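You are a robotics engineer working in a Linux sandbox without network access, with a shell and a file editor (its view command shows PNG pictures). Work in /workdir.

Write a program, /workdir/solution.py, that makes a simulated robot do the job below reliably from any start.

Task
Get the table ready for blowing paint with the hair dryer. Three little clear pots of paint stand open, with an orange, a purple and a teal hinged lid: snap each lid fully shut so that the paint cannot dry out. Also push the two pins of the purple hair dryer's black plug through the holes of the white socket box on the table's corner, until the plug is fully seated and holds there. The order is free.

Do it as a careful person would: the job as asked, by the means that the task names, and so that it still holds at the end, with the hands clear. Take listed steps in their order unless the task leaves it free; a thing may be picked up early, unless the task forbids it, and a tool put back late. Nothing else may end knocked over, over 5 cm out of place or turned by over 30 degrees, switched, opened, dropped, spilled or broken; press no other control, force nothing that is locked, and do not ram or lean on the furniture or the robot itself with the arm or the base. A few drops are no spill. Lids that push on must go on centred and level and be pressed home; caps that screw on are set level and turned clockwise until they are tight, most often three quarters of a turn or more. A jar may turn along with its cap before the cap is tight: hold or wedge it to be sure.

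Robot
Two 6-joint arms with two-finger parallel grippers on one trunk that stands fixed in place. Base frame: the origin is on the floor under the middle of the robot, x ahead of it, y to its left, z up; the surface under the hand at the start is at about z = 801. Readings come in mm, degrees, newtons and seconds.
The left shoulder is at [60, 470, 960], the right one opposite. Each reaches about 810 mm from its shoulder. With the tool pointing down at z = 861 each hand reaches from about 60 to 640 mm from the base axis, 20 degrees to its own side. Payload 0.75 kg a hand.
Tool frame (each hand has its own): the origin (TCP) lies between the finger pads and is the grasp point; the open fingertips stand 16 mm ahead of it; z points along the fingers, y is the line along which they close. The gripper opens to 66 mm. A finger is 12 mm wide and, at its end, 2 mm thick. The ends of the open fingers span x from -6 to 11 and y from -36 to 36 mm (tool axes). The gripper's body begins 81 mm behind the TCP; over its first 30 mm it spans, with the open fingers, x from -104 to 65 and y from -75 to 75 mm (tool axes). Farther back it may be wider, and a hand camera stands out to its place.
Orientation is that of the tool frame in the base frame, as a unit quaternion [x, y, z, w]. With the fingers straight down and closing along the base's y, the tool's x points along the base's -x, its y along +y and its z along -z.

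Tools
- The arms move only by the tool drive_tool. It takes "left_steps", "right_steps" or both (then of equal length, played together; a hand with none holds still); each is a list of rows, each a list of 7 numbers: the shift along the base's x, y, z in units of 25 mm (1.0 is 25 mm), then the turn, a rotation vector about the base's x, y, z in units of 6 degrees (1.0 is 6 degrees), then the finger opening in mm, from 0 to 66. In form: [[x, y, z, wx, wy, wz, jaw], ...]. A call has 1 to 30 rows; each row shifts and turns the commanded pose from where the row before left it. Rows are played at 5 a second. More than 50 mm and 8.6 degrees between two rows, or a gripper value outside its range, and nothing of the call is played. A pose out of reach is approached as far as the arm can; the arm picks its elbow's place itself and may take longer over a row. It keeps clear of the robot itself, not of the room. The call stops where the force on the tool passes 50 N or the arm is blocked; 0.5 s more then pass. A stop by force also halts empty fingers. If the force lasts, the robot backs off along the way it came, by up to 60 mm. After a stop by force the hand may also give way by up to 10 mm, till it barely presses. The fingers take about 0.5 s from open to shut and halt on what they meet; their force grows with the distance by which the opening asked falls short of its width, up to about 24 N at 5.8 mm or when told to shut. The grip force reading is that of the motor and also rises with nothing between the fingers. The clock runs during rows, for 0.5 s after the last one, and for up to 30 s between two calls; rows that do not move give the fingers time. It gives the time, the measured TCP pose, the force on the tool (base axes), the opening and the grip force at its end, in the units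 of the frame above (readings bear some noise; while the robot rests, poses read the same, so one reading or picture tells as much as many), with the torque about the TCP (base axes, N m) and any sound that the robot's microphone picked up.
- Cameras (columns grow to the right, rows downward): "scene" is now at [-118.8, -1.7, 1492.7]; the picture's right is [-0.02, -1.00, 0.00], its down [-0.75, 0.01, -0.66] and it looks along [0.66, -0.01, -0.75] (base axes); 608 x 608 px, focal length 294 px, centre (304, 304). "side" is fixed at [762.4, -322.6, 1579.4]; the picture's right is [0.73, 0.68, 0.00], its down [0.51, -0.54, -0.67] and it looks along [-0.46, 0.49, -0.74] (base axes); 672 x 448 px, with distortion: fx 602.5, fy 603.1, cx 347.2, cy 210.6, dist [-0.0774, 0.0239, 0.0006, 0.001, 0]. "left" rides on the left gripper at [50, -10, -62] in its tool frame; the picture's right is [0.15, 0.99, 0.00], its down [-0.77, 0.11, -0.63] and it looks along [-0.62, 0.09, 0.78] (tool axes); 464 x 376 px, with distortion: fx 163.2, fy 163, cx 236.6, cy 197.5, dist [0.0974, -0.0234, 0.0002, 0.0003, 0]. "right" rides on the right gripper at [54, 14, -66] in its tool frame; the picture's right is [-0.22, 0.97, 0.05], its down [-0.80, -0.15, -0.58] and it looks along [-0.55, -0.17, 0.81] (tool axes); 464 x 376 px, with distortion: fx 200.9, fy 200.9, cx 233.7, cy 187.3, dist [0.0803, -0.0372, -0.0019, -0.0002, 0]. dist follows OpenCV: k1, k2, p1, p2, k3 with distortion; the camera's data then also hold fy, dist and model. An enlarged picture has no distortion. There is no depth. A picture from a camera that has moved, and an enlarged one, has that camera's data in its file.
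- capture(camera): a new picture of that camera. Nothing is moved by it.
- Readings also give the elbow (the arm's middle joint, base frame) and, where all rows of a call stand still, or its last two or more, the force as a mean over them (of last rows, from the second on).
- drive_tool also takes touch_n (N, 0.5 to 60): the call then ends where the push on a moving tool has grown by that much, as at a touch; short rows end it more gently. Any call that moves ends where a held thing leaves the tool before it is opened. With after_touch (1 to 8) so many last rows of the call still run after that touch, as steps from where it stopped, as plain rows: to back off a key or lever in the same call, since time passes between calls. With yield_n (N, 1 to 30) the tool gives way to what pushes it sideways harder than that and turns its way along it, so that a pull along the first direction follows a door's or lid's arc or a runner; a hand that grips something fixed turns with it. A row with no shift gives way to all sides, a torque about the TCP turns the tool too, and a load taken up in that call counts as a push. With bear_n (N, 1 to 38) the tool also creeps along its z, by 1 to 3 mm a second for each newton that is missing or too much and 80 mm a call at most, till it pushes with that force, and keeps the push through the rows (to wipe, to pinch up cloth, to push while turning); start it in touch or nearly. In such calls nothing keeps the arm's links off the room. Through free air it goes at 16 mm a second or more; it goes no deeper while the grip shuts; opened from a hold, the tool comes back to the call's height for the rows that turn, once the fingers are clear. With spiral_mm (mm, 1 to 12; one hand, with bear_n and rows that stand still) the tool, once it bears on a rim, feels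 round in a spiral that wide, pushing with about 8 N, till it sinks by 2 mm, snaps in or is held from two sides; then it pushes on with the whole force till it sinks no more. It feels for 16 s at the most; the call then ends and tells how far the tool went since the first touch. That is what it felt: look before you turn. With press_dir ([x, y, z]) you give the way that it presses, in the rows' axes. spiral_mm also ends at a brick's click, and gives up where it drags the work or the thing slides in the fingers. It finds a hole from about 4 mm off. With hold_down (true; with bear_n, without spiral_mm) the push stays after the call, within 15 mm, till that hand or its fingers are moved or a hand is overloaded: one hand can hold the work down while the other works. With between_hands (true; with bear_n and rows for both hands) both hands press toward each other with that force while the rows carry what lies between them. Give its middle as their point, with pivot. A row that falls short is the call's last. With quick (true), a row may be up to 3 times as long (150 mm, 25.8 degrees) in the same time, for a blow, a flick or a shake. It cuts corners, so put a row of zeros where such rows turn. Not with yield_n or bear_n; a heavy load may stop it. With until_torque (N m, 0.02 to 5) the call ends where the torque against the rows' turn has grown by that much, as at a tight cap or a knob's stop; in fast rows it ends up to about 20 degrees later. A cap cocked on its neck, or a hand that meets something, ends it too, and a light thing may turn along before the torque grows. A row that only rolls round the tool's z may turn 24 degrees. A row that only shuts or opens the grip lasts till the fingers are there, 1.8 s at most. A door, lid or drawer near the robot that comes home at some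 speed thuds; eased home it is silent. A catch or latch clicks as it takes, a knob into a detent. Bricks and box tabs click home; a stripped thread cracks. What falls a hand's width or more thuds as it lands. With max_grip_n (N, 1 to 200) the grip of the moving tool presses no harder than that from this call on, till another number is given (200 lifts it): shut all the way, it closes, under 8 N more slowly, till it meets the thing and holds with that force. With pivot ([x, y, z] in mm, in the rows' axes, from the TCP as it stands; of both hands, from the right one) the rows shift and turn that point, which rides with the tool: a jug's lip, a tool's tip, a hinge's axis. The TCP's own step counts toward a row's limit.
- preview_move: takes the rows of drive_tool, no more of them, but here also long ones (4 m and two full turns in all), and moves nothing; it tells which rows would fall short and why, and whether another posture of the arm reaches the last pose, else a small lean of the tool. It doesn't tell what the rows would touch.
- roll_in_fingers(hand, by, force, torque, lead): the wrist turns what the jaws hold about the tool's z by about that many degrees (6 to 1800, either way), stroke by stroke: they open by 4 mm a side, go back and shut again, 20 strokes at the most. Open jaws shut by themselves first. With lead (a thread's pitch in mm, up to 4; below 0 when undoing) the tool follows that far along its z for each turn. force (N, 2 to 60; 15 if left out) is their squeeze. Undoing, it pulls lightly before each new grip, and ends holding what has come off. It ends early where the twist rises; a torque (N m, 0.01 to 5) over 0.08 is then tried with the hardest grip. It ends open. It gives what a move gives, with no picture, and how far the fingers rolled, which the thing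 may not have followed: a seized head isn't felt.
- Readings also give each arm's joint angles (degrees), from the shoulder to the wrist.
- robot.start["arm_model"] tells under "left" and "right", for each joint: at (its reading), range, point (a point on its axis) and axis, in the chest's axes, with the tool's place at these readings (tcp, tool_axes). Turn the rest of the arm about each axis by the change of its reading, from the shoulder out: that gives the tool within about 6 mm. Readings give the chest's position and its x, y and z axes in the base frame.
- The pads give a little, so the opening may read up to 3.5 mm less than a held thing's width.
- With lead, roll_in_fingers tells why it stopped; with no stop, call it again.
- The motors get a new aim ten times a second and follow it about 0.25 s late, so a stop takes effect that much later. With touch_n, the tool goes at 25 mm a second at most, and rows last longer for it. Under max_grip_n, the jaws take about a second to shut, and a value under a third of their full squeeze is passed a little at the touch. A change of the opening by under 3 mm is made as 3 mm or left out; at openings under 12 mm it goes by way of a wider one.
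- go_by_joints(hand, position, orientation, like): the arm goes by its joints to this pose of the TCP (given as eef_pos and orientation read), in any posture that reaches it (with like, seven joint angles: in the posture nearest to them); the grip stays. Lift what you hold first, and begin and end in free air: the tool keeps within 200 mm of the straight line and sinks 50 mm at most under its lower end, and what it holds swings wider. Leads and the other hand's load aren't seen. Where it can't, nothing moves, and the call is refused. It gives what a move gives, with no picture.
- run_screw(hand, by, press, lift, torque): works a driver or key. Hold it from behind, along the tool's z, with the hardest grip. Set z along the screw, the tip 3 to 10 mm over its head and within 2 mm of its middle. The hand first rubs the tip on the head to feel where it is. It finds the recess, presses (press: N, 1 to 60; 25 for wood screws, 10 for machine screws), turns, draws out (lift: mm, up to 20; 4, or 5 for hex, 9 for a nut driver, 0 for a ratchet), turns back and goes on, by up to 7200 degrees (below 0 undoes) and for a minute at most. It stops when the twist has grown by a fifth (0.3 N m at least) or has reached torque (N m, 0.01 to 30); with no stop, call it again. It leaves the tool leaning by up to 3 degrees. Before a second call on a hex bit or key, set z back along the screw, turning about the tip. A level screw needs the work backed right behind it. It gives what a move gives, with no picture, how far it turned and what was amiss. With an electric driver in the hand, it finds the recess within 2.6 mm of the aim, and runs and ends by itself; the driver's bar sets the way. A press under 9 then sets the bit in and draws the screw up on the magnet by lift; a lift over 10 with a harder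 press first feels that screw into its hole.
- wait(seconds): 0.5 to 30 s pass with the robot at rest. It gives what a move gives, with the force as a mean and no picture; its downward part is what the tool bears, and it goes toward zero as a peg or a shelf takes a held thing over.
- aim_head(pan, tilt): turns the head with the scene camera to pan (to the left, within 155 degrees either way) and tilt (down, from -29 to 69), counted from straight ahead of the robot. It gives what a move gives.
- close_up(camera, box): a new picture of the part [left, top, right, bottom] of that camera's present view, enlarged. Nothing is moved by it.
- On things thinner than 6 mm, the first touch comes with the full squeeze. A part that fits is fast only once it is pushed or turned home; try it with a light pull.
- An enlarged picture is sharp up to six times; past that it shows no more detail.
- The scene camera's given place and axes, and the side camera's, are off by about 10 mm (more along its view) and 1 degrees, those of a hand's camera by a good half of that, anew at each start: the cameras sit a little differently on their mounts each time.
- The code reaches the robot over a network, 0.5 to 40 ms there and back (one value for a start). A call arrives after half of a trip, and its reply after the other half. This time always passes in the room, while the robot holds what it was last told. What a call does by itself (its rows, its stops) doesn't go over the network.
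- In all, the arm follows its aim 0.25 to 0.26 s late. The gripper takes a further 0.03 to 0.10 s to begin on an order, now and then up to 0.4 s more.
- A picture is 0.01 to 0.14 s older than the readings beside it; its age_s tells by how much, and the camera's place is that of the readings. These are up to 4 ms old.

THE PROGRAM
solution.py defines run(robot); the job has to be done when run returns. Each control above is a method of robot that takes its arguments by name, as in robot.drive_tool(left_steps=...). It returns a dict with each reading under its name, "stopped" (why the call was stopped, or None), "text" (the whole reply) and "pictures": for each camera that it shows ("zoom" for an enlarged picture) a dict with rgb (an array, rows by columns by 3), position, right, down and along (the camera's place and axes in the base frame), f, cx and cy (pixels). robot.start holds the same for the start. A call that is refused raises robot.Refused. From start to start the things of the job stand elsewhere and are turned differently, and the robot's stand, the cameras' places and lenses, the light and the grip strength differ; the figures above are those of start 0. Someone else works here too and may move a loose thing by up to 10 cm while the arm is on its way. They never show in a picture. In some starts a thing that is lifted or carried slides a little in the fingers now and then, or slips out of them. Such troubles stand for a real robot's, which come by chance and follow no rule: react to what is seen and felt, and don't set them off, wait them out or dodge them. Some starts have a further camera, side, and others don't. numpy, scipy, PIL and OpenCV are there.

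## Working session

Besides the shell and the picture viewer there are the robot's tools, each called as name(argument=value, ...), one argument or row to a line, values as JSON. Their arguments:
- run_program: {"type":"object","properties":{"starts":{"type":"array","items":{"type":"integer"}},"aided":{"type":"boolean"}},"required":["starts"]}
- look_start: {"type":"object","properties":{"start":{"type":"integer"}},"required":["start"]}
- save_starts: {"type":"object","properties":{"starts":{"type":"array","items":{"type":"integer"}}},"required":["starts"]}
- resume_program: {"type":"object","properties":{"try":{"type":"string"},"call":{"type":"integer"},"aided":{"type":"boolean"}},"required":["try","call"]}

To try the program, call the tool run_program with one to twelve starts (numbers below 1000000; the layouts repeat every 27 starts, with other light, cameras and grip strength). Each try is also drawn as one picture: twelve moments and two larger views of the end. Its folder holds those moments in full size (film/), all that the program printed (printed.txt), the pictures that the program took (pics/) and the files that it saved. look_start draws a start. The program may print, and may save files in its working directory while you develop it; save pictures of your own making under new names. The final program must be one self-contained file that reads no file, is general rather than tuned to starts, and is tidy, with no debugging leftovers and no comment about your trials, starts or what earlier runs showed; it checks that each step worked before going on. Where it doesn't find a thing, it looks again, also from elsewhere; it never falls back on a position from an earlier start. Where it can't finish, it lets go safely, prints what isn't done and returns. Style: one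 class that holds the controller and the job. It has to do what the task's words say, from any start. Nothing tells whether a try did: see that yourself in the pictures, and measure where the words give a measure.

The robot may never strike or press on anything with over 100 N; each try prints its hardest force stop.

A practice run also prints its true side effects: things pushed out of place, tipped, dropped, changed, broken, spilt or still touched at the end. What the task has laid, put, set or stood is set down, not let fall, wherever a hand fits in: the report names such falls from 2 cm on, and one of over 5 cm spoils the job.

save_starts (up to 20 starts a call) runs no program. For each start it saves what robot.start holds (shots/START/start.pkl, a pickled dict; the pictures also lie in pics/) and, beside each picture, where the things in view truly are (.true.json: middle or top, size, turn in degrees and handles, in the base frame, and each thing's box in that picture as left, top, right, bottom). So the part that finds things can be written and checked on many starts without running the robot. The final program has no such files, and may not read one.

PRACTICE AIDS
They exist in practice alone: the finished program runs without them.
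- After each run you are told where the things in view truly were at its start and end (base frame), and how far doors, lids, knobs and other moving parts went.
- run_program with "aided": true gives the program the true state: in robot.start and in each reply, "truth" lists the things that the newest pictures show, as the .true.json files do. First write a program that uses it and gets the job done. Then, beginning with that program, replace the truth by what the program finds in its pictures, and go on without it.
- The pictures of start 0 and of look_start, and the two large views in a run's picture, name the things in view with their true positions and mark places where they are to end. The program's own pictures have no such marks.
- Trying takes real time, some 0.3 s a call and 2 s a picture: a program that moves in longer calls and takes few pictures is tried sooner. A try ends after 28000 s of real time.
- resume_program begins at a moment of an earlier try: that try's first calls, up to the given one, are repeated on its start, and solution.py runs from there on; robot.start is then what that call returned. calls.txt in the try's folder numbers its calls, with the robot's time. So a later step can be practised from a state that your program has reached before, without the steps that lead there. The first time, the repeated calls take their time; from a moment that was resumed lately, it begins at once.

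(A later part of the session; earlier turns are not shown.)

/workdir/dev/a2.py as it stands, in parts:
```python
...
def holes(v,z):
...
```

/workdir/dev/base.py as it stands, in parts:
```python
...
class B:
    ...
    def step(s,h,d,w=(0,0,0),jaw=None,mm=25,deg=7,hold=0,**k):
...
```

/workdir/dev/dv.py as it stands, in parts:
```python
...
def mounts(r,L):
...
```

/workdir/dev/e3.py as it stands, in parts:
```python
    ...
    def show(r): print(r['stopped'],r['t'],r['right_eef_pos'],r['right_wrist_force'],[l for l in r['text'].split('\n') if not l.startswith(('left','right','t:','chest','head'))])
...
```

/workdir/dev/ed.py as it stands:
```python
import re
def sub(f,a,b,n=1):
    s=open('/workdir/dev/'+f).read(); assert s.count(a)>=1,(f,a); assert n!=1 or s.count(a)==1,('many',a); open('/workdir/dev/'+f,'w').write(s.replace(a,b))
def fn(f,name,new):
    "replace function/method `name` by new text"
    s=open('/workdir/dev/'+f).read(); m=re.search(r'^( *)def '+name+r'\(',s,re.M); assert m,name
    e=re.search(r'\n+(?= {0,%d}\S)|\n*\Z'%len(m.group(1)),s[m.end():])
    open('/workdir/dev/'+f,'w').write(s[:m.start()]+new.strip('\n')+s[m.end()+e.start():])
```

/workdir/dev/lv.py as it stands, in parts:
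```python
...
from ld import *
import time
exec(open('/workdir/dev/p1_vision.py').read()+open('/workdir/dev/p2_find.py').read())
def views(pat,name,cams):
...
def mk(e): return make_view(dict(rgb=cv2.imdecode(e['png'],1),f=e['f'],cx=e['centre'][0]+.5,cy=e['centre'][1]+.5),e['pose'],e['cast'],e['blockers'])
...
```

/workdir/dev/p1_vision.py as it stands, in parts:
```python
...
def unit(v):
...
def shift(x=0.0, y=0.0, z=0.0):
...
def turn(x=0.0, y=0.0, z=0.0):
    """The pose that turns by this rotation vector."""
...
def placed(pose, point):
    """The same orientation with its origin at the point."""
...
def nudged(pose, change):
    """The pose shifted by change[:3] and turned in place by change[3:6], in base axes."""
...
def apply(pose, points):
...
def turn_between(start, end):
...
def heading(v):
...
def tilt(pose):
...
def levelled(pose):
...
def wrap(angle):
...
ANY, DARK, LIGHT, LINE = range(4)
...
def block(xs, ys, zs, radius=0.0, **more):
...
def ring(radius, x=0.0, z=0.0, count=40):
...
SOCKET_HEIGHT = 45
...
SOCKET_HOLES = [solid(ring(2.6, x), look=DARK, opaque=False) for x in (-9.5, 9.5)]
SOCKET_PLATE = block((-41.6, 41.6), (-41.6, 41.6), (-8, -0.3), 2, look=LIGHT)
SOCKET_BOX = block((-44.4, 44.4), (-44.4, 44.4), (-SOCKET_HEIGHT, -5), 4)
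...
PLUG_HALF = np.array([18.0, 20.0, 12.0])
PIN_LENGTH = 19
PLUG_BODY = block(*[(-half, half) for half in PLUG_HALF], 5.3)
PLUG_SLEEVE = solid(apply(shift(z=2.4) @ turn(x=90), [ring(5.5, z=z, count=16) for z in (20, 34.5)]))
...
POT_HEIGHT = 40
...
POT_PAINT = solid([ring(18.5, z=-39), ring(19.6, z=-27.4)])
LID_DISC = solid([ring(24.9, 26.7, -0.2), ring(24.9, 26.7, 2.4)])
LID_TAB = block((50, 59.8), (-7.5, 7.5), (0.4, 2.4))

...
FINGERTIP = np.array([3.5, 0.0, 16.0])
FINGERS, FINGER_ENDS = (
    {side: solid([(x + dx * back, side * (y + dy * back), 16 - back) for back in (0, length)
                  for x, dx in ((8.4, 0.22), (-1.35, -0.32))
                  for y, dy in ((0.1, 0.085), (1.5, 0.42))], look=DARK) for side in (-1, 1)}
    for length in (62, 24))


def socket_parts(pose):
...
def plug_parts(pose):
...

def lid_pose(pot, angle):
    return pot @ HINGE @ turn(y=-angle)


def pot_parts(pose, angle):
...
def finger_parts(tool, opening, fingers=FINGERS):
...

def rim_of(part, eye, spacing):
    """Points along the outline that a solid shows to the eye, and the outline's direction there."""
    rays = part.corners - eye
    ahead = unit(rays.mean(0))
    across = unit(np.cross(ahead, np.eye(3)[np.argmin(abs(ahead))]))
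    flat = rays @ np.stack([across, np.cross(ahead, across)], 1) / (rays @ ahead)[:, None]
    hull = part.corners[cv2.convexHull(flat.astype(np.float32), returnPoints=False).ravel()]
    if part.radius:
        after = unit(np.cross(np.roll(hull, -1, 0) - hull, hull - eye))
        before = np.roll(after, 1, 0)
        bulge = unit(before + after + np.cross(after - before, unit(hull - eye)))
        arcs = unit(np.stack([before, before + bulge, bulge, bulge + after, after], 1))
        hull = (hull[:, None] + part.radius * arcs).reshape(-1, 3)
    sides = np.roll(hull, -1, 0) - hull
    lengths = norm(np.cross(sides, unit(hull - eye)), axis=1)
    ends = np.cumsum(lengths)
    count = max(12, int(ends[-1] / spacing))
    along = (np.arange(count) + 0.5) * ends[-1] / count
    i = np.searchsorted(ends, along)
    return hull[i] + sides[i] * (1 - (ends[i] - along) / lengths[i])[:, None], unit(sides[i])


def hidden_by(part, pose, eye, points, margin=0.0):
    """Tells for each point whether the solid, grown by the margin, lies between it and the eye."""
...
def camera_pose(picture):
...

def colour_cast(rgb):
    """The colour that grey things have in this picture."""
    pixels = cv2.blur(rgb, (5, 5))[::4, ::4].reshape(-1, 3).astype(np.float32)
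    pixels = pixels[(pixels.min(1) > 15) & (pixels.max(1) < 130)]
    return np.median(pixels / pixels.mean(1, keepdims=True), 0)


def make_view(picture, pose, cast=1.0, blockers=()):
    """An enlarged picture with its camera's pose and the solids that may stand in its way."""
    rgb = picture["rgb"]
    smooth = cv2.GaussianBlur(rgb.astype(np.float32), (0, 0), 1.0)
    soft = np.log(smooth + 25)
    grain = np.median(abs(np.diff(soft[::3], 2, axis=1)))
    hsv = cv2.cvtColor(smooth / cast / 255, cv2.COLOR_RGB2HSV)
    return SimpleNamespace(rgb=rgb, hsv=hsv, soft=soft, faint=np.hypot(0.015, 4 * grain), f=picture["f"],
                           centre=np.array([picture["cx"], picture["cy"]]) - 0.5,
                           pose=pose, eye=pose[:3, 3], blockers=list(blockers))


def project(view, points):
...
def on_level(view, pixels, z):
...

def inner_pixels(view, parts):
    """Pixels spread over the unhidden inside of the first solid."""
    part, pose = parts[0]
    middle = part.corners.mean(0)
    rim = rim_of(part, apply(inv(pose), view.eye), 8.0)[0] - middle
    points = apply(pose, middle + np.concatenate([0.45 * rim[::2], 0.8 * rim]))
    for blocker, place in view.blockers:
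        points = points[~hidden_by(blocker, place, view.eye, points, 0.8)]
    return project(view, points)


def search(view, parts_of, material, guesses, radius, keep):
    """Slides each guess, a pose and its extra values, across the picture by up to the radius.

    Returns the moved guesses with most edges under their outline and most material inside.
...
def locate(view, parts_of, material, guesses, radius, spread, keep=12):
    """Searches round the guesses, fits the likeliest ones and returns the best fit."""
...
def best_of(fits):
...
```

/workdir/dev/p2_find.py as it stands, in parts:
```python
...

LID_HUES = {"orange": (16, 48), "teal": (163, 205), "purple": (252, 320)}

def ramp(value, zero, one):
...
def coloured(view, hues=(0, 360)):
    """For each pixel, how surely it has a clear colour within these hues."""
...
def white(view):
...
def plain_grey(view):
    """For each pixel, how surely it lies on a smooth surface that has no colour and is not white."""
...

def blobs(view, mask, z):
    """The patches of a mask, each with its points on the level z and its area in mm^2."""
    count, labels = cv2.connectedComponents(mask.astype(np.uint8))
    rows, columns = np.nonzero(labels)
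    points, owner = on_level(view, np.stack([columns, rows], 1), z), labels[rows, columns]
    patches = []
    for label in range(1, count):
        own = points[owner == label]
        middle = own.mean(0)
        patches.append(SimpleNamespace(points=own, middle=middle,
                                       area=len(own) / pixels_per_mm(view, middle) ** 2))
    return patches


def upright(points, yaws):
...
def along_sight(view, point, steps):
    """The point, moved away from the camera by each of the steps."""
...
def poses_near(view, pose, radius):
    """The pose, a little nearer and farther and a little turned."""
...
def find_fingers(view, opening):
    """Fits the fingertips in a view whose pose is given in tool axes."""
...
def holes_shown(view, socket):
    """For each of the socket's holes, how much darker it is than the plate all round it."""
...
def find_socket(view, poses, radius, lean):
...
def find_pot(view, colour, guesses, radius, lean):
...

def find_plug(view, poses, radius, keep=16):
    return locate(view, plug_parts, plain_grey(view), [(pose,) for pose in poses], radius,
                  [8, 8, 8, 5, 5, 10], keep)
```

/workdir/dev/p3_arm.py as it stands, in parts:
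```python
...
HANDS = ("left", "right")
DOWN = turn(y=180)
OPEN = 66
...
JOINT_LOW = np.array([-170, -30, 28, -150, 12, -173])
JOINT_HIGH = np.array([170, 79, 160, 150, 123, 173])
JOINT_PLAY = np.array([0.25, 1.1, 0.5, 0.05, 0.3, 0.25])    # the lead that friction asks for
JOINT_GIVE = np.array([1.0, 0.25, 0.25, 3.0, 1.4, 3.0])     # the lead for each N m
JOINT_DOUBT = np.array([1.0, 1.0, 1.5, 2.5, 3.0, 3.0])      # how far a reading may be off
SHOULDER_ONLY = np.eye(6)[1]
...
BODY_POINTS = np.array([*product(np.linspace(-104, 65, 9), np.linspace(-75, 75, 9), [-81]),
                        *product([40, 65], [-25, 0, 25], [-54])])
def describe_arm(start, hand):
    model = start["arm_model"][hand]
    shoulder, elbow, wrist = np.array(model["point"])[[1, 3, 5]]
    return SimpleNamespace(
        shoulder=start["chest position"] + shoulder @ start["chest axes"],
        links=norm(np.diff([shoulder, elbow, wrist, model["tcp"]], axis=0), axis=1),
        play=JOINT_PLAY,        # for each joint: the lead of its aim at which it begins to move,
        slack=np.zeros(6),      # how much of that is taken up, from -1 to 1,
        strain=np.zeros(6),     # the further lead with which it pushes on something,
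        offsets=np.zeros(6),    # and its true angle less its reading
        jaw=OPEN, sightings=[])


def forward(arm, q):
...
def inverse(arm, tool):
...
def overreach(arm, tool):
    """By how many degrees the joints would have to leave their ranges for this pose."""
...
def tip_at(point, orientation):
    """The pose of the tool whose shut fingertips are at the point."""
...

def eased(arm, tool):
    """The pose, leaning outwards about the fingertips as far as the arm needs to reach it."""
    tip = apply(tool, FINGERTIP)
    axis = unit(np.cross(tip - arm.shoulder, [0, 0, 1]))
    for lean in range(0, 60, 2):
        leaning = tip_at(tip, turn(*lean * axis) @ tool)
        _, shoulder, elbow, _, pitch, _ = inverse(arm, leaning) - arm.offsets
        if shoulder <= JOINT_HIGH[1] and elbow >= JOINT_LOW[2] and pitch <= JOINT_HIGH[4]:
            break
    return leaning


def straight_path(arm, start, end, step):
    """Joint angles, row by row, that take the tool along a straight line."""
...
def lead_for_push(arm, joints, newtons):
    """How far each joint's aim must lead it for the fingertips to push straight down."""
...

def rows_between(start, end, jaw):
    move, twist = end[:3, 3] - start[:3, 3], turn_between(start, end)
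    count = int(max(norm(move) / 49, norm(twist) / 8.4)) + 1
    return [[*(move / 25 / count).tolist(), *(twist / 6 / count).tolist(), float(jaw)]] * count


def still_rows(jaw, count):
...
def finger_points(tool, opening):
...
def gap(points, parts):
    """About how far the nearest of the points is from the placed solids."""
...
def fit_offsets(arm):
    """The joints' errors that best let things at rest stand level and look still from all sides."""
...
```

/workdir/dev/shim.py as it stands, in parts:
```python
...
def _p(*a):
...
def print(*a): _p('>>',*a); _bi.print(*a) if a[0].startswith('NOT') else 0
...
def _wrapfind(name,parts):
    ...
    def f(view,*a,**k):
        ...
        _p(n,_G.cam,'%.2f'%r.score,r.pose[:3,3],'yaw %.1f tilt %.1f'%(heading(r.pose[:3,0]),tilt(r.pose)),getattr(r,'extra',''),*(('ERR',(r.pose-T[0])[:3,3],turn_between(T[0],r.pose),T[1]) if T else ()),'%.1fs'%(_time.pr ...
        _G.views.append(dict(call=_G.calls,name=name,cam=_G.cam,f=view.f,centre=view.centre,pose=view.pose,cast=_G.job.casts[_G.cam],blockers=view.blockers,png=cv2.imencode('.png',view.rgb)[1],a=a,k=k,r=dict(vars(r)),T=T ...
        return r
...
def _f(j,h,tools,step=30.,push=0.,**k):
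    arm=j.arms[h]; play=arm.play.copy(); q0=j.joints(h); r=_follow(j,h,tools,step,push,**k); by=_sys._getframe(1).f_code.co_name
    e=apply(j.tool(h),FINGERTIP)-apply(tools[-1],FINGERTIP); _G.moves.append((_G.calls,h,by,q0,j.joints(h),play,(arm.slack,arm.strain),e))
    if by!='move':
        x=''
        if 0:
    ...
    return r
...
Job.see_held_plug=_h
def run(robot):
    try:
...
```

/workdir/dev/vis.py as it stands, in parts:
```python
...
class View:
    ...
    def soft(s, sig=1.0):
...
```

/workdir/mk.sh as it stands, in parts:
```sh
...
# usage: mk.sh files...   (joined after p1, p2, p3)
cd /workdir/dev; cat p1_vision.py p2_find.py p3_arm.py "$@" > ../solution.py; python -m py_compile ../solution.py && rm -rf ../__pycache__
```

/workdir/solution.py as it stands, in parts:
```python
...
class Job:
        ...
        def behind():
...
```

```bash
cd /workdir/dev && mkdir -p old && cp p?_*.py old/ && cat > /tmp/e.py <<'E'
import sys; sys.path.insert(0,'/workdir/dev')
from ed import *
f='p1_vision.py'
fn(f,'solid','''
def solid(corners, radius=0.0, look=ANY, opaque=True, telling=False):
    """A convex solid: the hull of the corners, grown by the radius.

    A telling solid is one by whose surface the thing is known.
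    """
    corners = np.array(corners, float).reshape(-1, 3)
    faces = np.unique(ConvexHull(corners).equations.round(5), axis=0) if opaque else None
    return SimpleNamespace(corners=corners, radius=radius, look=look, faces=faces, telling=telling)
''')
sub(f,'(-8, -0.3), 2, look=LIGHT)','(-8, -0.3), 2, look=LIGHT, telling=True)')
sub(f,'PLUG_BODY = block(*[(-half, half) for half in PLUG_HALF], 5.3)','''PLUG_BODY = block(*[(-half, half) for half in PLUG_HALF], 5.3, telling=True)
PLUG_SHELL = solid(PLUG_BODY.corners, PLUG_BODY.radius)''')
sub(f,'ring(24.9, 26.7, 2.4)])','ring(24.9, 26.7, 2.4)], telling=True)')
sub(f,'(0.4, 2.4))','(0.4, 2.4), telling=True)')
sub(f,'''FINGERS, FINGER_ENDS = (
    {side: solid([(x + dx * back, side * (y + dy * back), 16 - back) for back in (0, length)
                  for x, dx in ((8.4, 0.22), (-1.35, -0.32))
                  for y, dy in ((0.1, 0.085), (1.5, 0.42))], look=DARK) for side in (-1, 1)}
''','''FINGERS, FINGER_ENDS = (
    {side: solid([(x + dx * back, side * (y + dy * back), 16 - back) for back in (0, length)
                  for x, dx in ((8.4, 0.22), (-1.35, -0.32))
                  for y, dy in ((0.1, 0.085), (1.5, 0.42))], look=DARK, telling=True)
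     for side in (-1, 1)}
''')
sub(f,'def lid_pose(','''def distant_plug_parts(eye, pose):
    """The plug with the flat middle of that face of it which shows most to the eye."""
    toward = apply(inv(pose), eye) / PLUG_HALF
    axis = abs(toward).argmax()
    corners = np.sign(PLUG_BODY.corners) * (PLUG_HALF - 6)
    corners[:, axis] = np.sign(toward[axis]) * (PLUG_HALF[axis] + 0.3)
    face = solid(corners, 1.0, opaque=False, telling=True)
    return [(part, pose) for part in (face, PLUG_SHELL, PLUG_SLEEVE)]


def lid_pose(''')
fn(f,'colour_cast','''
def colour_cast(rgb):
    """The camera's tint, taken as half of the picture's, since the room has a tint of its own."""
    pixels = cv2.blur(rgb, (5, 5))[::4, ::4].reshape(-1, 3).astype(np.float32) + 1
    pixels = pixels[pixels.max(1) <= np.percentile(pixels.max(1), 70)]
    return np.sqrt(np.median(pixels / pixels.mean(1, keepdims=True), 0))
''')
sub(f,'''    return SimpleNamespace(rgb=rgb, hsv=hsv, soft=soft, faint=np.hypot(0.015, 4 * grain), f=picture["f"],
''','''    return SimpleNamespace(rgb=rgb, hsv=hsv, soft=soft, grain=grain,
                           faint=np.hypot(0.015, 4 * grain), f=picture["f"],
''')
fn(f,'inner_pixels','''
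def inner_pixels(view, parts):
    """Pixels spread over the unhidden inside of the telling solids."""
    points = []
    for part, pose in parts:
        if part.telling:
            middle = part.corners.mean(0)
            rim = rim_of(part, apply(inv(pose), view.eye), 6.0)[0] - middle
            points.append(apply(pose, middle + np.concatenate([0.45 * rim[::2], 0.8 * rim])))
    points = np.concatenate(points)
    for blocker, place in view.blockers:
        points = points[~hidden_by(blocker, place, view.eye, points, 0.8)]
    return project(view, points)
''')
f='p2_find.py'
sub(f,'{"orange": (16, 48), "teal": (163, 205), "purple": (252, 320)}','{"orange": (16, 50), "teal": (158, 205), "purple": (248, 325)}')
sub(f,'def blobs(','''def even_grey(view):
    """Like plain_grey, but favours spots whose brightness varies by no more than the grain."""
    slopes = np.gradient(cv2.GaussianBlur(view.soft.mean(-1), (0, 0), 2.0))
    rough = np.sqrt(cv2.GaussianBlur(slopes[0] ** 2 + slopes[1] ** 2, (0, 0), 3.0))
    even = ramp(cv2.erode(rough, np.ones((13, 13))) / (view.grain + 0.001), 1.1, 0.5)
    return plain_grey(view) * (0.4 + 0.6 * even)


def blobs(''')
fn(f,'find_plug','''
def find_plug(view, poses, radius, distant=False):
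    parts_of = partial(distant_plug_parts, view.eye) if distant else plug_parts
    material = even_grey(view) if distant else plain_grey(view)
    return locate(view, parts_of, material, [(pose,) for pose in poses], radius,
                  [8, 8, 8, 5, 5, 10], keep=16)
''')
f='p3_arm.py'
sub(f,'''        strain=np.zeros(6),     # the further lead with which it pushes on something,
''','')
sub(f,'''        jaw=OPEN, sightings=[])''','''        aim=None,               # the commanded pose, while the tool may be held off it
        jaw=OPEN, sightings=[])''')
sub(f,'def rows_between(','''def aim_for(arm, joints, push=0.0):
    """The pose to command for the arm to stand at these angles and push down so hard."""
    lead = arm.slack * arm.play + lead_for_push(arm, joints, push)
    here, onward = forward(arm, joints), forward(arm, joints + lead / 100)
    return nudged(here, 100 * np.append((onward - here)[:3, 3], turn_between(here, onward)))


def rows_between(''')
sub(f,'JOINT_GIVE = np.array([1.0, 0.25, 0.25, 3.0, 1.4, 3.0])','JOINT_GIVE = np.array([1.0, 0.24, 0.25, 3.0, 1.4, 3.0])')
E
python /tmp/e.py
cat > p4_job.py <<'E'


# ---------------------------------------------------------------- the job

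ROUGH_TABLE = 801       # as the task gives it; the hands' cameras measure it
CLUTTER_HEIGHT = 75     # of things near the work whose shape is not known
TRAVEL_HEIGHT = 230     # of the fingertips on long ways
REACH = 760             # of the fingertips on the table, from the shoulder

# Grasps across the pins' row at any slant, as poses of the tool in the plug's axes, with a cost.
GRASPS = [(tip_at(np.zeros(3), turn(x=slant) @ turn(z=yaw) @ DOWN) @ shift(z=6), abs(slant) + cost)
          for slant in range(-180, 180, 10) for yaw, cost in ((-90, 0), (90, 25))]

# The ways in which the plug can lie on a level: on its pins, tipped either way, or on a face.
PLUG_RESTS = [shift(z=-lowest(plug_parts(lie))) @ lie for lie in
              [turn(x=angle) for angle in (0, 18, 36, -25, -50, -90, 180)] + [turn(y=90), turn(y=-90)]]


def fold_path(angle):
    """Places (x, z) in a pot's axes through which the fingertips fold its lid over from behind.

    They rise as long as the lid leans back: rubbing downwards would jam it and shift the pot.
    """
    path = []
    for lean in np.linspace(max(angle + 15, 100), 90, 3):
        x, _, z = apply(lid_pose(np.eye(4), lean), [60, 0, 0])
        path.append((x - 9, z - 14 - 0.3 * (lean - 90)))
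    return path + [(-24, 47), (-10, 39), (4, 24), (10, 11)]


class Job:
    def __init__(self, robot):
        self.robot = robot
        self.state = dict(robot.start)
        self.arms = {hand: describe_arm(robot.start, hand) for hand in HANDS}
        self.lenses = dict(robot.start["pictures"])
        for camera in {"scene", *HANDS} - set(self.lenses):
            self.lenses[camera] = robot.capture(camera=camera)["pictures"][camera]
        self.casts = {camera: colour_cast(lens["rgb"]) for camera, lens in self.lenses.items()}
        self.mounts = {camera: camera_pose(lens) for camera, lens in self.lenses.items()}
        for hand in HANDS:
            self.mounts[hand] = inv(self.read_tool(hand)) @ self.mounts[hand]
        self.table = ROUGH_TABLE
        self.clutter = None
        self.pots = {}
        self.socket = None
        self.working = None     # the hand that is away from its rest
        self.clicks = 0         # heard during the present step
        self.plug = None        # the plug's pose where it last lay,
        self.held = None        # in the tool's axes while it is held,
        self.seat = None        # and in the socket's axes once its pins are in the holes

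    def run(self):
        for hand in HANDS:
            self.calibrate(hand)
        self.survey()
        nearest_first = sorted(self.pots, key=lambda colour: self.pots[colour].pose[0, 3])
        for colour in nearest_first + sorted(set(LID_HUES) - set(self.pots)):
            self.attempt(f"shutting the {colour} lid", partial(self.shut_lid, colour))
        self.attempt("seating the plug", self.plug_in)
        self.withdraw()

    def attempt(self, name, step):
        """Does a step; after any trouble it backs off, looks afresh and begins the step again."""
        self.clicks = 0
        for _ in range(7):
            try:
                step()
                print(f"Done: {name}.")
                return
            except (RuntimeError, self.robot.Refused) as trouble:
                print(f"Trouble in {name}: {trouble}.")
                self.withdraw()
                self.survey()
        print(f"NOT DONE: {name}.")

    # ------------------------------------------------------------ moving

    def read_tool(self, hand):
        tool = shift(*self.state[f"{hand}_eef_pos"])
        tool[:3, :3] = Rotation.from_quat(self.state[f"{hand}_orientation"]).as_matrix()
        return tool

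    def joints(self, hand):
        return inverse(self.arms[hand], self.read_tool(hand))

    def tool(self, hand):
        """The tool's pose, corrected by what the hand's camera has shown of the joints' errors."""
        arm = self.arms[hand]
        return forward(arm, self.joints(hand) + arm.offsets)

    def drive(self, hand, rows):
        for first in range(0, len(rows), 30):
            reply = self.robot.drive_tool(**{f"{hand}_steps": rows[first:first + 30]})
            self.state.update(reply)
            self.clicks += "click" in reply["text"] or "snap" in reply["text"]
            if reply["stopped"]:
                self.arms[hand].slack, self.arms[hand].aim = np.zeros(6), None
                raise RuntimeError(f"the {hand} arm was stopped")

    def follow(self, hand, tools, step=30.0, push=0.0):
        """Moves in straight lines through the poses while pushing down with so many newtons.

        Returns by how much each joint falls short at the end.
        """
        arm, joints, rows = self.arms[hand], self.joints(hand), []
        if arm.aim is None:
            arm.aim = aim_for(arm, joints)
        for tool in tools:
            goal = (inverse(arm, eased(arm, tool)) - arm.offsets).clip(JOINT_LOW, JOINT_HIGH)
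            for onward in straight_path(arm, joints, goal, step):
                arm.slack = SHOULDER_ONLY if push else (arm.slack + 20 * (onward - joints)).clip(-1, 1)
                aim = aim_for(arm, onward, push)
                rows += rows_between(arm.aim, aim, arm.jaw)
                joints, arm.aim = onward, aim
        self.drive(hand, rows + still_rows(arm.jaw, 1))
        return joints - self.joints(hand)

    def move(self, hand, *tools, step=30.0, within=4.0):
        """Moves through free air and corrects until the tool is within so many mm of the last pose.

        What a joint misses after turning back on a short way tells how much play it has.
        """
        arm = self.arms[hand]
        goal = eased(arm, tools[-1])
        for _ in range(4):
            start, slack, free = self.joints(hand), arm.slack, arm.aim is None
            short = self.follow(hand, tools, step)
            if free and abs(self.joints(hand) - start).max() < 12:
                more = (arm.slack - slack) * short.clip(-JOINT_PLAY, JOINT_PLAY) / 12
                arm.play = (arm.play + more).clip(0.5 * JOINT_PLAY, 1.8 * JOINT_PLAY)
            arm.aim = None
            tools, reached = tools[-1:], self.tool(hand)
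            error = norm([*(goal - reached)[:3, 3], *turn_between(reached, goal) / 2])
            if error < within:
                return
        if error > within + 12:
            raise RuntimeError(f"the {hand} hand did not get to its aim")

    def press(self, hand, newtons, travel):
        """Pushes straight down, harder and harder, till something clicks or the force is reached."""
        start, clicks, push, sunk = self.tool(hand), self.clicks, 4.0, 0.0
        with suppress(RuntimeError):
            for _ in range(16):
                self.follow(hand, [shift(z=-sunk - 1) @ start], push=push)
                before, sunk = sunk, (start - self.tool(hand))[2, 3]
                spare = newtons - self.state[f"{hand}_wrist_force"][2]
                if self.clicks > clicks or sunk > travel or spare < 1.5 or push > newtons + 10:
                    break
                if sunk - before < 2:
                    push += min(9, 0.7 * spare)
            self.follow(hand, [self.tool(hand)], push=1)

    def grip(self, hand, jaw):
        if jaw != self.arms[hand].jaw:
            self.arms[hand].jaw = jaw
            self.drive(hand, still_rows(jaw, 3))

    def raised(self, tool, height):
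        """The pose, lifted until the fingertips are at least so high above the table."""
        return shift(z=max(0, self.table + height - apply(tool, FINGERTIP)[2])) @ tool

    def travel(self, hand, tool, height):
        """Brings the hand to the pose over the top of things, with the other hand at rest."""
        if self.working != hand:
            self.withdraw()
            self.working, height = hand, TRAVEL_HEIGHT
        self.move(hand, self.raised(self.tool(hand), height), self.raised(tool, height), tool)

    def rest_pose(self, hand, lean=50):
        x, y, _ = self.arms[hand].shoulder
        return placed(turn(y=-lean) @ DOWN, [x + 340, 1.08 * y, ROUGH_TABLE + 330])

    def withdraw(self):
        """Sets down what the working hand holds and takes that hand to its rest."""
        hand = self.working
        if hand is None:
            return
        if self.held is not None:
            with suppress(RuntimeError, self.robot.Refused):
                self.set_down(hand)
        for _ in range(3):
            with suppress(RuntimeError, self.robot.Refused):
                above = self.raised(self.tool(hand), TRAVEL_HEIGHT)
                self.move(hand, above, self.rest_pose(hand), within=30)
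                self.grip(hand, OPEN)
                break
        self.working = None

    def cost_of(self, hand, tools, opening, obstacles):
        """How badly these poses suit the arm's reach and the room that there is for the hand."""
        arm, worst = self.arms[hand], 0.0
        for wanted in tools:
            tool = eased(arm, wanted)
            body, fingers = apply(tool, BODY_POINTS), finger_points(tool, opening)
            heights = body[:, 2] - self.table
            beside = self.clutter.query(body[:, :2])[0] - 15
            body_gap = min(np.maximum(beside, heights - CLUTTER_HEIGHT).min(), heights.min(),
                           gap(body, obstacles))
            worst = max(worst, norm(turn_between(wanted, tool)) + 5 * overreach(arm, tool)
                        + 3 * max(0, 15 - body_gap) + 3 * max(0, 8 - gap(fingers, obstacles)))
        return worst

    def obstacles(self, but=None):
        parts = socket_parts(self.socket.pose) if self.socket else []
        return parts + [part for pot in self.pots.values() if pot is not but
                        for part in pot_parts(pot.pose, *pot.extra)]

    def nearest_hand(self, point):
        return min(HANDS, key=lambda hand: norm(self.arms[hand].shoulder - point))

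    # ------------------------------------------------------------ seeing

    def camera(self, name):
        return self.tool(name) @ self.mounts[name] if name in HANDS else self.mounts[name]

    def look(self, camera, point, radius):
        """An enlarged view of what lies within the radius of the point."""
        lens, pose = self.lenses[camera], self.camera(camera)
        size = np.array(lens["rgb"].shape[1::-1])
        local = apply(inv(pose), point).clip([-np.inf, -np.inf, 20])
        matrix = np.array([[lens["f"], 0, lens["cx"]], [0, lens["f"], lens["cy"]], [0, 0, 1.0]])
        pixel = cv2.projectPoints((local / local[2]).clip(-1.4, 1.4)[None], np.zeros(3), np.zeros(3),
                                  matrix, np.array(lens.get("dist", [0.0] * 5)))[0].ravel()
        half = size * np.clip(lens["f"] * radius / local[2] / size[1], 1 / 12, 1 / 2)
        pixel = pixel.clip(half, size - half)
        box = [round(float(edge)) for edge in (*(pixel - half), *(pixel + half))]
        picture = self.robot.close_up(camera=camera, box=box)["pictures"]["zoom"]
        view = make_view(picture, pose, self.casts[camera])
        if camera in HANDS:
            view.blockers = finger_parts(self.tool(camera), self.state[f"{camera}_opening"])
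        return view

    def calibrate(self, hand):
        """Finds the camera's place on the hand from the fingertips, held up against the room."""
        mount, fits = self.mounts[hand], []
        for lean in (50, 60, 40, 70):
            with suppress(RuntimeError):
                self.move(hand, self.rest_pose(hand, lean), within=30)
            view = self.look(hand, apply(self.tool(hand), FINGERTIP / 2), 46)
            view.pose, view.eye, view.blockers = mount, mount[:3, 3], []
            fits.append(find_fingers(view, self.state[f"{hand}_opening"]))
            if fits[-1].score > 0.5:
                break
        self.mounts[hand] = inv(best_of(fits).pose) @ mount

    def align(self, camera):
        """Turns a fixed camera's axes so that it sees the socket where the hand's camera saw it."""
        point = self.socket.pose[:3, 3]
        view = self.look(camera, point, 110)
        found = find_socket(view, poses_near(view, levelled(self.socket.pose), 50), 50, 1)
        if found.score > 0.35:
            twist = np.cross(unit(found.pose[:3, 3] - view.eye), unit(point - view.eye))
            self.mounts[camera] = nudged(view.pose, [0, 0, 0, *np.degrees(twist)])

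    def note_sighting(self, hand, thing, found, height):
        """Takes over a hand camera's fit of a level thing whose origin is so high above the table."""
        arm = self.arms[hand]
        if norm((found.pose - thing.pose)[:3, 3]) > 12 or not hasattr(thing, "stay"):
            thing.stay = object()
        seen = inv(self.tool(hand)) @ found.pose
        if found.score > 0.58:
            doubt = np.hypot(found.doubt[:6], [1, 1, 1, 0.3, 0.3, 0.3])
            arm.sightings.append((thing.stay, self.joints(hand), seen, doubt))
            arm.offsets = fit_offsets(arm)
        thing.pose, thing.extra = self.tool(hand) @ seen, found.extra
        self.table = thing.pose[2, 3] - height

    def survey(self):
        """Finds the socket, the pots and the other things on the table in the head camera."""
        wide = self.look("scene", [480, 0, self.table], 430)
        patches = blobs(wide, np.maximum(coloured(wide), white(wide)) > 0.5, self.table + 40)
        self.clutter = KDTree(np.concatenate([patch.points[::7, :2] for patch in patches
                                              if patch.area > 300]))
        self.socket = self.socket or self.spot_socket("scene", wide)
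        found = {colour: self.spot_pot("scene", wide, colour) for colour in LID_HUES}
        self.pots = {colour: pot for colour, pot in found.items() if pot}

    def spot(self, wide, mask, height, areas, examine):
        """Examines the patches of a fitting size within the arms' reach and returns the best find."""
        middle, fits = np.array([450, 0, self.table]), []
        points = [patch.middle for patch in blobs(wide, mask > 0.5, self.table + height)
                  if areas[0] < patch.area < areas[1]
                  and (abs(patch.middle - middle) < [320, 520, 200]).all()]
        for point in sorted(points, key=lambda point: norm(point - middle))[:8]:
            fits.append(examine(point))
            if fits[-1].score > 0.58:
                break
        return best_of(fits) if best_of(fits).score > 0.3 else None

    def spot_socket(self, camera, wide):
        def examine(point):
            view = self.look(camera, point, 100)
            return find_socket(view, upright([point], range(0, 90, 6)), 40, 1)

        return self.spot(wide, white(wide), SOCKET_HEIGHT, (1500, 25000), examine)

    def spot_pot(self, camera, wide, colour):
        def examine(point):
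            view, guesses = self.look(camera, point, 110), []
            for angle in (0, 20, 40, 60, 75, 90, 100, 110, 125):
                lid = apply(lid_pose(shift(z=POT_HEIGHT), angle), [30, 0, 0])
                there = on_level(view, project(view, point), self.table + lid[2])
                guesses += [(pose @ shift(*[0, 0, POT_HEIGHT] - lid), angle)
                            for pose in upright([there], range(0, 360, 10))]
            return find_pot(view, colour, guesses, 30, 1)

        return self.spot(wide, coloured(wide, LID_HUES[colour]), 65, (60, 6000), examine)

    def lookouts(self, point):
        """Yields cameras that overlook the point: the fixed ones, then a hand's from three sides."""
        for camera in ("scene", "side"):
            if camera in self.lenses:
                self.withdraw()
                yield camera
        hand = self.nearest_hand(point)
        for x, y in ((0, 0), (60, 130), (60, -130)):
            above = [point[0] + x, point[1] + y, self.table + TRAVEL_HEIGHT]
            self.travel(hand, tip_at(above, DOWN), TRAVEL_HEIGHT)
            yield hand

    def seek(self, name, spot):
        """Looks for a thing from one lookout after the other."""
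        for y in (200, -200):
            point = np.array([450, y, self.table])
            for camera in self.lookouts(point):
                found = spot(camera, self.look(camera, point, 280))
                if found:
                    return found
        raise RuntimeError(f"{name} was not found")

    # ------------------------------------------------------------ the lids

    def see_pot(self, hand, colour, radius):
        """Measures a pot and its lid's angle; within a wide radius it may also have been turned."""
        pot, angles = self.pots[colour], (0, 8, 16, 28, 44, 60, 75, 90, 105)
        view = self.look(hand, apply(pot.pose, [-10, 0, 10]), 50 + radius)
        guesses = list(product(poses_near(view, pot.pose, radius), [*angles, *pot.extra]))
        if radius > 20:
            guesses += product(upright([pot.pose[:3, 3]], range(0, 360, 12)), angles[::2])
        found = find_pot(view, colour, guesses, radius, 3)
        if found.score < 0.5:
            raise RuntimeError("the pot is not seen where it was")
        self.note_sighting(hand, pot, found, POT_HEIGHT)

    def plan_yaw(self, hand, pot):
        """The hand's best turn for the work on this pot."""
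        def cost(yaw):
            path = fold_path(*pot.extra)
            tools = [over_pot(pot.pose, x, z, yaw) for x, z in (path[0], path[-3], (12, 3))]
            askew = wrap(2 * (heading(pot.pose[:3, 0]) - yaw)) / 2
            return self.cost_of(hand, tools, 0, self.obstacles(but=pot)) + (yaw ** 2 + askew ** 2) / 100

        return min(range(-90, 91, 10), key=cost)

    def fold_lid(self, hand, colour, yaw):
        pot = self.pots[colour]
        self.travel(hand, over_pot(pot.pose, fold_path(*pot.extra)[0][0], 82, yaw), 135)
        self.see_pot(hand, colour, 20)
        self.grip(hand, 0)
        first, *rest = (over_pot(pot.pose, x, z, yaw) for x, z in fold_path(*pot.extra))
        self.move(hand, self.raised(first, POT_HEIGHT + 75), first, step=12, within=3)
        self.move(hand, *rest, step=8, within=8)

    def shut_lid(self, colour):
        """Folds the lid over with the shut fingertips and presses it till it clicks."""
        if colour not in self.pots:
            self.pots[colour] = self.seek(f"the {colour} pot", partial(self.spot_pot, colour=colour))
        pot = self.pots[colour]
        hand = self.nearest_hand(pot.pose[:3, 3])
        self.travel(hand, facing(pot.pose, 70, 115, self.plan_yaw(hand, pot)), 150)
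        self.grip(hand, OPEN)
        self.see_pot(hand, colour, 45)
        yaw = self.plan_yaw(hand, pot)
        if pot.extra[0] > 25:
            self.fold_lid(hand, colour, yaw)
        for ahead, newtons in ((12, 42), (15, 55), (None, None)):
            pot.stay = object()
            self.travel(hand, facing(pot.pose, 60, 75, yaw), 115)
            self.grip(hand, OPEN)
            self.see_pot(hand, colour, 20)
            if self.clicks and pot.extra[0] < 10:
                return
            if ahead is None or pot.extra[0] > 35:
                raise RuntimeError("the lid did not snap shut")
            self.grip(hand, 0)
            self.move(hand, *(over_pot(pot.pose, ahead, z, yaw) for z in (70, 25)), step=15, within=2)
            self.move(hand, over_pot(pot.pose, ahead, 11, yaw), step=6, within=2)
            self.press(hand, newtons, 20)

    # ------------------------------------------------------------ the plug

    def see_socket(self, hand, radius):
        """Measures the socket and tells how clearly both of its holes show."""
        view = self.look(hand, self.socket.pose[:3, 3], 55 + radius)
        if self.held is not None:
            view.blockers.append((PLUG_BODY, self.tool(hand) @ self.held))
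        elif self.seat is not None:
            view.blockers.append((PLUG_BODY, self.socket.pose @ self.seat))
        found = find_socket(view, poses_near(view, self.socket.pose, radius), radius, 3)
        if found.score < 0.35:
            raise RuntimeError("the socket is not seen where it was")
        self.note_sighting(hand, self.socket, found, SOCKET_HEIGHT)
        return min(holes_shown(view, found.pose))

    def inspect_socket(self, hand):
        """Measures the socket from above until its two holes have been seen."""
        shown = 0
        for count, (x, z, yaw) in enumerate(((30, 110, 30), (10, 45, 0), (20, 70, -40), (20, 70, 70))):
            tool = tip_at(self.socket.pose[:3, 3] + [x, 0, z], turn(z=yaw) @ DOWN)
            self.travel(hand, tool, 0 if count else 145)
            self.grip(hand, OPEN)
            shown = max(shown, self.see_socket(hand, 15 if count else 40))
            if count and shown > 0.15:
                return
        raise RuntimeError("the socket's holes are not seen")

    def plug_guesses(self, points, rests):
        """The plug lying in these ways at each point, on the table or on top of the socket."""
        places = [[x, y, self.table] for x, y, _ in points]
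        places += [[x, y, self.socket.pose[2, 3]] for x, y, _ in points
                   if norm(self.socket.pose[:2, 3] - [x, y]) < 70]
        return [pose @ rest for pose in upright(places, range(0, 360, 12)) for rest in rests]

    def spot_plug(self, hand, camera, near, rests):
        """Searches the table patch by patch outwards from a point; returns the likeliest poses."""
        radius, shoulder = self.lenses[camera]["rgb"].shape[0] / 4.8, self.arms[hand].shoulder
        half, fits = radius - 40, []
        tiles = [near + 2 * half * np.array([x, y, 0]) for x, y in product(range(-2, 3), repeat=2)]
        tiles = [tile for tile in tiles if norm(tile - shoulder) < REACH + half]
        for tile in sorted(tiles, key=lambda tile: norm(tile - near))[:13]:
            view = self.look(camera, tile + [0, 0, 25], radius)
            view.blockers += socket_parts(self.socket.pose)[:2]
            points = [tile + [x, y, 0] for x, y in product((-half / 2, half / 2), repeat=2)]
            found = find_plug(view, self.plug_guesses(points, rests), half / 2 + 5, distant=True)
            if found.score > 0.25 and norm(found.pose[:3, 3] - shoulder) < REACH:
                found.pose = self.settled(view, found.pose)
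                fits.append(found)
                if found.score > 0.45:
                    break
        return [found.pose for found in sorted(fits, key=lambda found: -found.score)[:3]]

    def settled(self, view, plug):
        """The plug's pose, moved along the line of sight till it rests on the socket or the table."""
        height = plug[2, 3] - lowest(plug_parts(plug))
        for level in (self.socket.pose[2, 3], self.table):
            point = on_level(view, project(view, plug[:3, 3]), level + height)
            if abs(apply(inv(self.socket.pose), point)[:2]).max() < 45:
                break
        return placed(plug, point)

    def seek_plug(self, hand):
        """Goes to the likely places that the lookouts show until the hand's camera sees the plug."""
        x, y = self.socket.pose[:2, 3] + [80, 80] if self.plug is None else self.plug[:2, 3]
        near = np.array([x, y, self.table])
        for count, camera in enumerate(self.lookouts(self.socket.pose[:3, 3] + [20, 40, 0])):
            if camera not in HANDS:
                self.align(camera)
            rests = PLUG_RESTS if count or self.plug is not None else PLUG_RESTS[:1]
            for plug in self.spot_plug(hand, camera, near, rests):
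                self.travel(hand, facing(plug, 10, 110, 30), 140)
                with suppress(RuntimeError):
                    return self.see_plug(hand, plug, 45)
        raise RuntimeError("the plug was not found")

    def see_plug(self, hand, pose, radius):
        """Measures the plug; within a wide radius it may also lie in another way."""
        view = self.look(hand, pose[:3, 3], 40 + radius)
        poses = poses_near(view, pose, radius)
        if radius > 20:
            poses += self.plug_guesses([pose[:3, 3]], PLUG_RESTS)
        found = find_plug(view, poses, radius)
        if found.score < (0.6 if radius > 20 else 0.5):
            raise RuntimeError("the plug is not seen where it was")
        return found.pose

    def see_held_plug(self, hand):
        """Checks that the plug is between the fingers and measures how it sits there."""
        tool = self.tool(hand)
        if self.state[f"{hand}_opening"] < 28:
            raise RuntimeError("the plug is not in the fingers")
        pose = tool @ self.held
        view = self.look(hand, pose[:3, 3], 48)
        for radius, most in ((10, 16), (25, 64)):
            poses = [placed(turn(*slant * tool[:3, 1]) @ pose, point)
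                     for point in along_sight(view, pose[:3, 3], range(-radius, radius + 1, 5))
                     for slant in range(-most, most + 1, 8)]
            found = find_plug(view, poses, radius)
            if found.score > 0.55:
                self.held = inv(tool) @ found.pose
                return
        raise RuntimeError("the plug is not seen in the fingers")

    def plan_grasp(self, hand, plug):
        """The best grasp, the opening for it, and the plug's pose in the socket's axes."""
        plans, obstacles = [], self.obstacles()
        for grasp, cost in GRASPS:
            if tilt(plug @ grasp) < 120 or tilt(grasp) < 120:
                continue
            pick, opening = min((self.cost_of(hand, [plug @ grasp], jaw, obstacles) + 54 - jaw, jaw)
                                for jaw in (54, 49, 44))
            for way in (0, 180):
                seat = turn(z=way) @ shift(z=PLUG_HALF[2])
                place = self.cost_of(hand, [self.socket.pose @ seat @ grasp], 36, [])
                cord = 15 * (self.socket.pose @ seat)[0, 1]
                plans.append((cost + pick + place + cord - tilt(plug @ grasp) / 2, grasp, opening, seat))
        if not plans:
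            raise RuntimeError("the plug cannot be taken as it lies")
        return min(plans, key=lambda plan: plan[0])[1:]

    def pick_plug(self, hand):
        """Takes the plug and returns the pose in which it is to sit in the socket."""
        self.plug = self.seek_plug(hand)
        grasp, opening, seat = self.plan_grasp(hand, self.plug)
        self.move(hand, shift(z=100) @ self.plug @ grasp, shift(z=60) @ self.plug @ grasp)
        self.plug = self.see_plug(hand, self.plug, 20)
        self.grip(hand, opening)
        self.move(hand, shift(z=28) @ self.plug @ grasp, step=12, within=2)
        self.plug = self.see_plug(hand, self.plug, 8)
        self.move(hand, shift(z=24) @ self.plug @ grasp, self.plug @ grasp, step=8, within=2)
        self.held = inv(self.tool(hand)) @ self.plug
        self.grip(hand, 0)
        self.see_held_plug(hand)
        return seat

    def set_down(self, hand):
        """Lets go of the plug: where it stands in the holes, or else where it was taken up."""
        tool, self.held = self.plug @ inv(self.held), None
        if self.seat is None and self.state[f"{hand}_opening"] > 8:
            with suppress(RuntimeError):
                self.travel(hand, shift(z=5) @ tool, apply(self.tool(hand), FINGERTIP)[2] - self.table + 10)
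        self.grip(hand, 54)

    def over_socket(self, seat, height):
        """The tool's pose for the tips of the held plug's pins to be so high above the holes."""
        return self.socket.pose @ seat @ shift(z=PIN_LENGTH + height) @ inv(self.held)

    def pin_depth(self, hand):
        plug = inv(self.socket.pose) @ self.tool(hand) @ self.held
        return PLUG_HALF[2] + PIN_LENGTH - plug[2, 3]

    def insert_plug(self, hand, seat):
        """Carries the plug over the holes, lines it up by sight, pushes it in and lets go."""
        lift = self.socket.pose[2, 3] + 20 - lowest(plug_parts(self.plug))
        self.move(hand, shift(z=lift) @ self.tool(hand), step=15)
        self.see_held_plug(hand)
        self.move(hand, self.over_socket(seat, 20), step=15)
        for _ in range(4):
            for height in (9, 4):
                self.see_held_plug(hand)
                self.see_socket(hand, 8)
                self.move(hand, self.over_socket(seat, height), step=6, within=1)
            self.follow(hand, [self.over_socket(seat, -11)], 2)
            if self.pin_depth(hand) > 6:
                break
            self.follow(hand, [shift(z=14) @ self.tool(hand)], 6)
        else:
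            raise RuntimeError("the pins did not find the holes")
        self.seat = seat
        for push in (5, 15, 25):
            self.follow(hand, [self.over_socket(seat, -PIN_LENGTH)], 3, push)
        self.follow(hand, [self.tool(hand)])
        self.set_down(hand)

    def plug_gap(self, hand):
        """Looks how far the plug stands out of its seat."""
        seat = self.socket.pose @ self.seat
        self.travel(hand, facing(seat, 0, PLUG_HALF[2] + 35, 0), SOCKET_HEIGHT + 60)
        self.grip(hand, OPEN)
        with suppress(RuntimeError):
            self.see_socket(hand, 10)
        with suppress(RuntimeError):
            plug = inv(self.socket.pose @ self.seat) @ self.see_plug(hand, seat, 12)
            if norm(plug[:2, 3]) < 5 and plug[2, 3] < 13 and tilt(plug) < 10:
                return plug[2, 3]
        self.plug, self.seat, self.clicks = seat, None, 0
        raise RuntimeError("the plug does not stand in the holes")

    def plug_in(self):
        """Puts the plug into the socket and presses it home with the shut fingertips."""
        self.socket = self.socket or self.seek("the socket", self.spot_socket)
        hand = self.nearest_hand(self.socket.pose[:3, 3])
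        if self.plug is None:
            self.inspect_socket(hand)
        if self.seat is None:
            self.insert_plug(hand, self.pick_plug(hand))
        top = PLUG_HALF[2] + max(self.plug_gap(hand), 0)
        self.grip(hand, 0)
        self.move(hand, facing(self.socket.pose @ self.seat, 0, top + 6, 0), step=12, within=2)
        self.press(hand, 30 if self.clicks else 55, 25)
        if self.plug_gap(hand) > (4 if self.clicks else 1):
            raise RuntimeError("the plug is not fully seated")


def run(robot):
    Job(robot).run()
E
cat > /tmp/e.py <<'E'
import sys; sys.path.insert(0,'/workdir/dev')
from ed import *
sub('p1_vision.py','def rim_of(','''def lowest(parts):
    return min(apply(pose, part.corners)[:, 2].min() - part.radius for part, pose in parts)


def rim_of(''')
sub('p3_arm.py','def eased(','''def facing(pose, back, up, yaw):
    """The pose of a tool that points down, with its fingertips short of a thing and above it."""
    return tip_at(pose[:3, 3] + apply(turn(z=yaw), [-back, 0, up]), turn(z=yaw) @ DOWN)


def over_pot(pose, x, z, yaw):
    """The pose of a tool that points down, with its fingertips at (x, z) in a pot's axes."""
    return tip_at(apply(levelled(pose), [x, 0, z]), turn(z=yaw) @ DOWN)


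def eased(''')
f='shim.py'
sub(f,"(arm.slack,arm.strain)","(arm.slack,r)")
sub(f,"a=a,k=k,","a=tuple(x if not isinstance(x,list) or len(x)<300 else x[:15] for x in a),k=k,")
sub(f,"def run(robot):","""_gap=Job.plug_gap
def _g(j,h):
    r=_gap(j,h); _p('   gap %.1f'%r); return r
Job.plug_gap=_g
def run(robot):""")
E
python /tmp/e.py; cd ..; ./mk.sh p4_job.py shim.py; python - <<'E'
import solution as s, numpy as np
print(np.array(s.fold_path(110)).round(), np.array(s.fold_path(90))[:3].round(), [round(r[2,3],1) for r in s.PLUG_RESTS])
E
cat > dev/b7.py <<'E'
"re-run pot fits of a run with the present code"
from lv import *
out={}
for e in views(sys.argv[1],'pot',['left']):
    if len(out.get(e['run'],[]))>=14: continue
    e['cast']=np.sqrt(e['cast']); v=mk(e); c,g,rad,lean=e['a']
    P=[p for p,a in g if a==g[0][1]]
    r=find_pot(v,c,g+list(product(P,(0,16,44,60,75,90,105))),rad,lean)
    out.setdefault(e['run'],[]).append('%.2f>%.2f(%.0f)'%(e['r']['score'],r.score,r.extra[0]-e['T'][1]))
for k,o in out.items(): print(k,*o)
E
cd dev; python b7.py '012*'
```

```text
[[-70.  26.]
 [-54.  39.]
 [-36.  47.]
 [-24.  47.]
 [-10.  39.]
 [  4.  24.]
 [ 10.  11.]] [[-51.  40.]
 [-44.  44.]
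 [-36.  47.]] [np.float64(31.0), np.float64(29.6), np.float64(25.5), np.float64(28.3), np.float64(20.9), np.float64(20.0), np.float64(12.0), np.float64(18.0), np.float64(18.0)]
012_start1 0.75>0.82(-2) 0.85>0.85(-1) 0.80>0.80(-0) 0.80>0.80(1) 0.60>0.49(-4) 0.87>0.87(-0) 0.78>0.78(-1) 0.81>0.81(2) 0.85>0.85(-1) 0.76>0.77(0) 0.81>0.81(1) 0.87>0.87(2) 0.83>0.83(2) 0.79>0.66(-0)
012_start2 0.70>0.62(0) 0.66>0.65(1) 0.80>0.79(3) 0.83>0.83(1) 0.88>0.89(-0) 0.88>0.81(1) 0.76>0.79(-0) 0.81>0.78(1) 0.18>0.66(0) 0.25>0.56(-0) 0.19>0.65(0) 0.22>0.64(-0) 0.25>0.48(1) 0.29>0.52(1)
012_start3 0.88>0.88(1) 0.85>0.85(2) 0.85>0.85(1) 0.81>0.81(1) 0.75>0.75(1) 0.84>0.84(-0) 0.78>0.78(2) 0.79>0.79(2) 0.82>0.49(-4) 0.83>0.83(1) 0.78>0.78(2) 0.81>0.81(1)
012_start4 0.76>0.76(-1) 0.71>0.71(3) 0.80>0.80(1) 0.82>0.82(1) 0.80>0.80(0) 0.79>0.79(0) 0.78>0.80(-0) 0.79>0.79(-0) 0.71>0.70(-0) 0.65>0.65(1) 0.75>0.75(-1) 0.67>0.73(1)
012_start5 0.67>0.66(2) 0.64>0.64(2) 0.80>0.79(5) 0.80>0.80(1) 0.82>0.82(-2) 0.86>0.86(-0) 0.82>0.82(2) 0.81>0.80(2) 0.77>0.82(-1) 0.78>0.85(-0) 0.75>0.75(-0) 0.74>0.74(1)
012_start6 0.63>0.56(4) 0.61>0.61(0) 0.78>0.78(6) 0.80>0.81(5) 0.76>0.76(-0) 0.77>0.77(-0) 0.81>0.81(1) 0.78>0.78(2) 0.74>0.74(-0) 0.74>0.74(2) 0.81>0.81(3) 0.75>0.74(3)
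012_start7 0.72>0.75(1) 0.73>0.75(2) 0.85>0.85(1) 0.83>0.83(1) 0.79>0.77(-1) 0.81>0.81(-0) 0.79>0.79(1) 0.74>0.74(-0) 0.75>0.75(1) 0.79>0.80(-0) 0.80>0.80(-0) 0.79>0.79(2) 0.84>0.84(1) 0.81>0.81(1)
012_start8 0.81>0.81(-0) 0.89>0.90(0) 0.23>0.31(-35) 0.30>0.29(-18) 0.51>0.76(0) 0.56>0.78(3) 0.47>0.46(-94) 0.49>0.49(-87) 0.51>0.50(9) 0.56>0.76(-5) 0.46>0.46(-100) 0.52>0.69(-5) 0.13>0.10(-91) 0.52>0.28(3)
```

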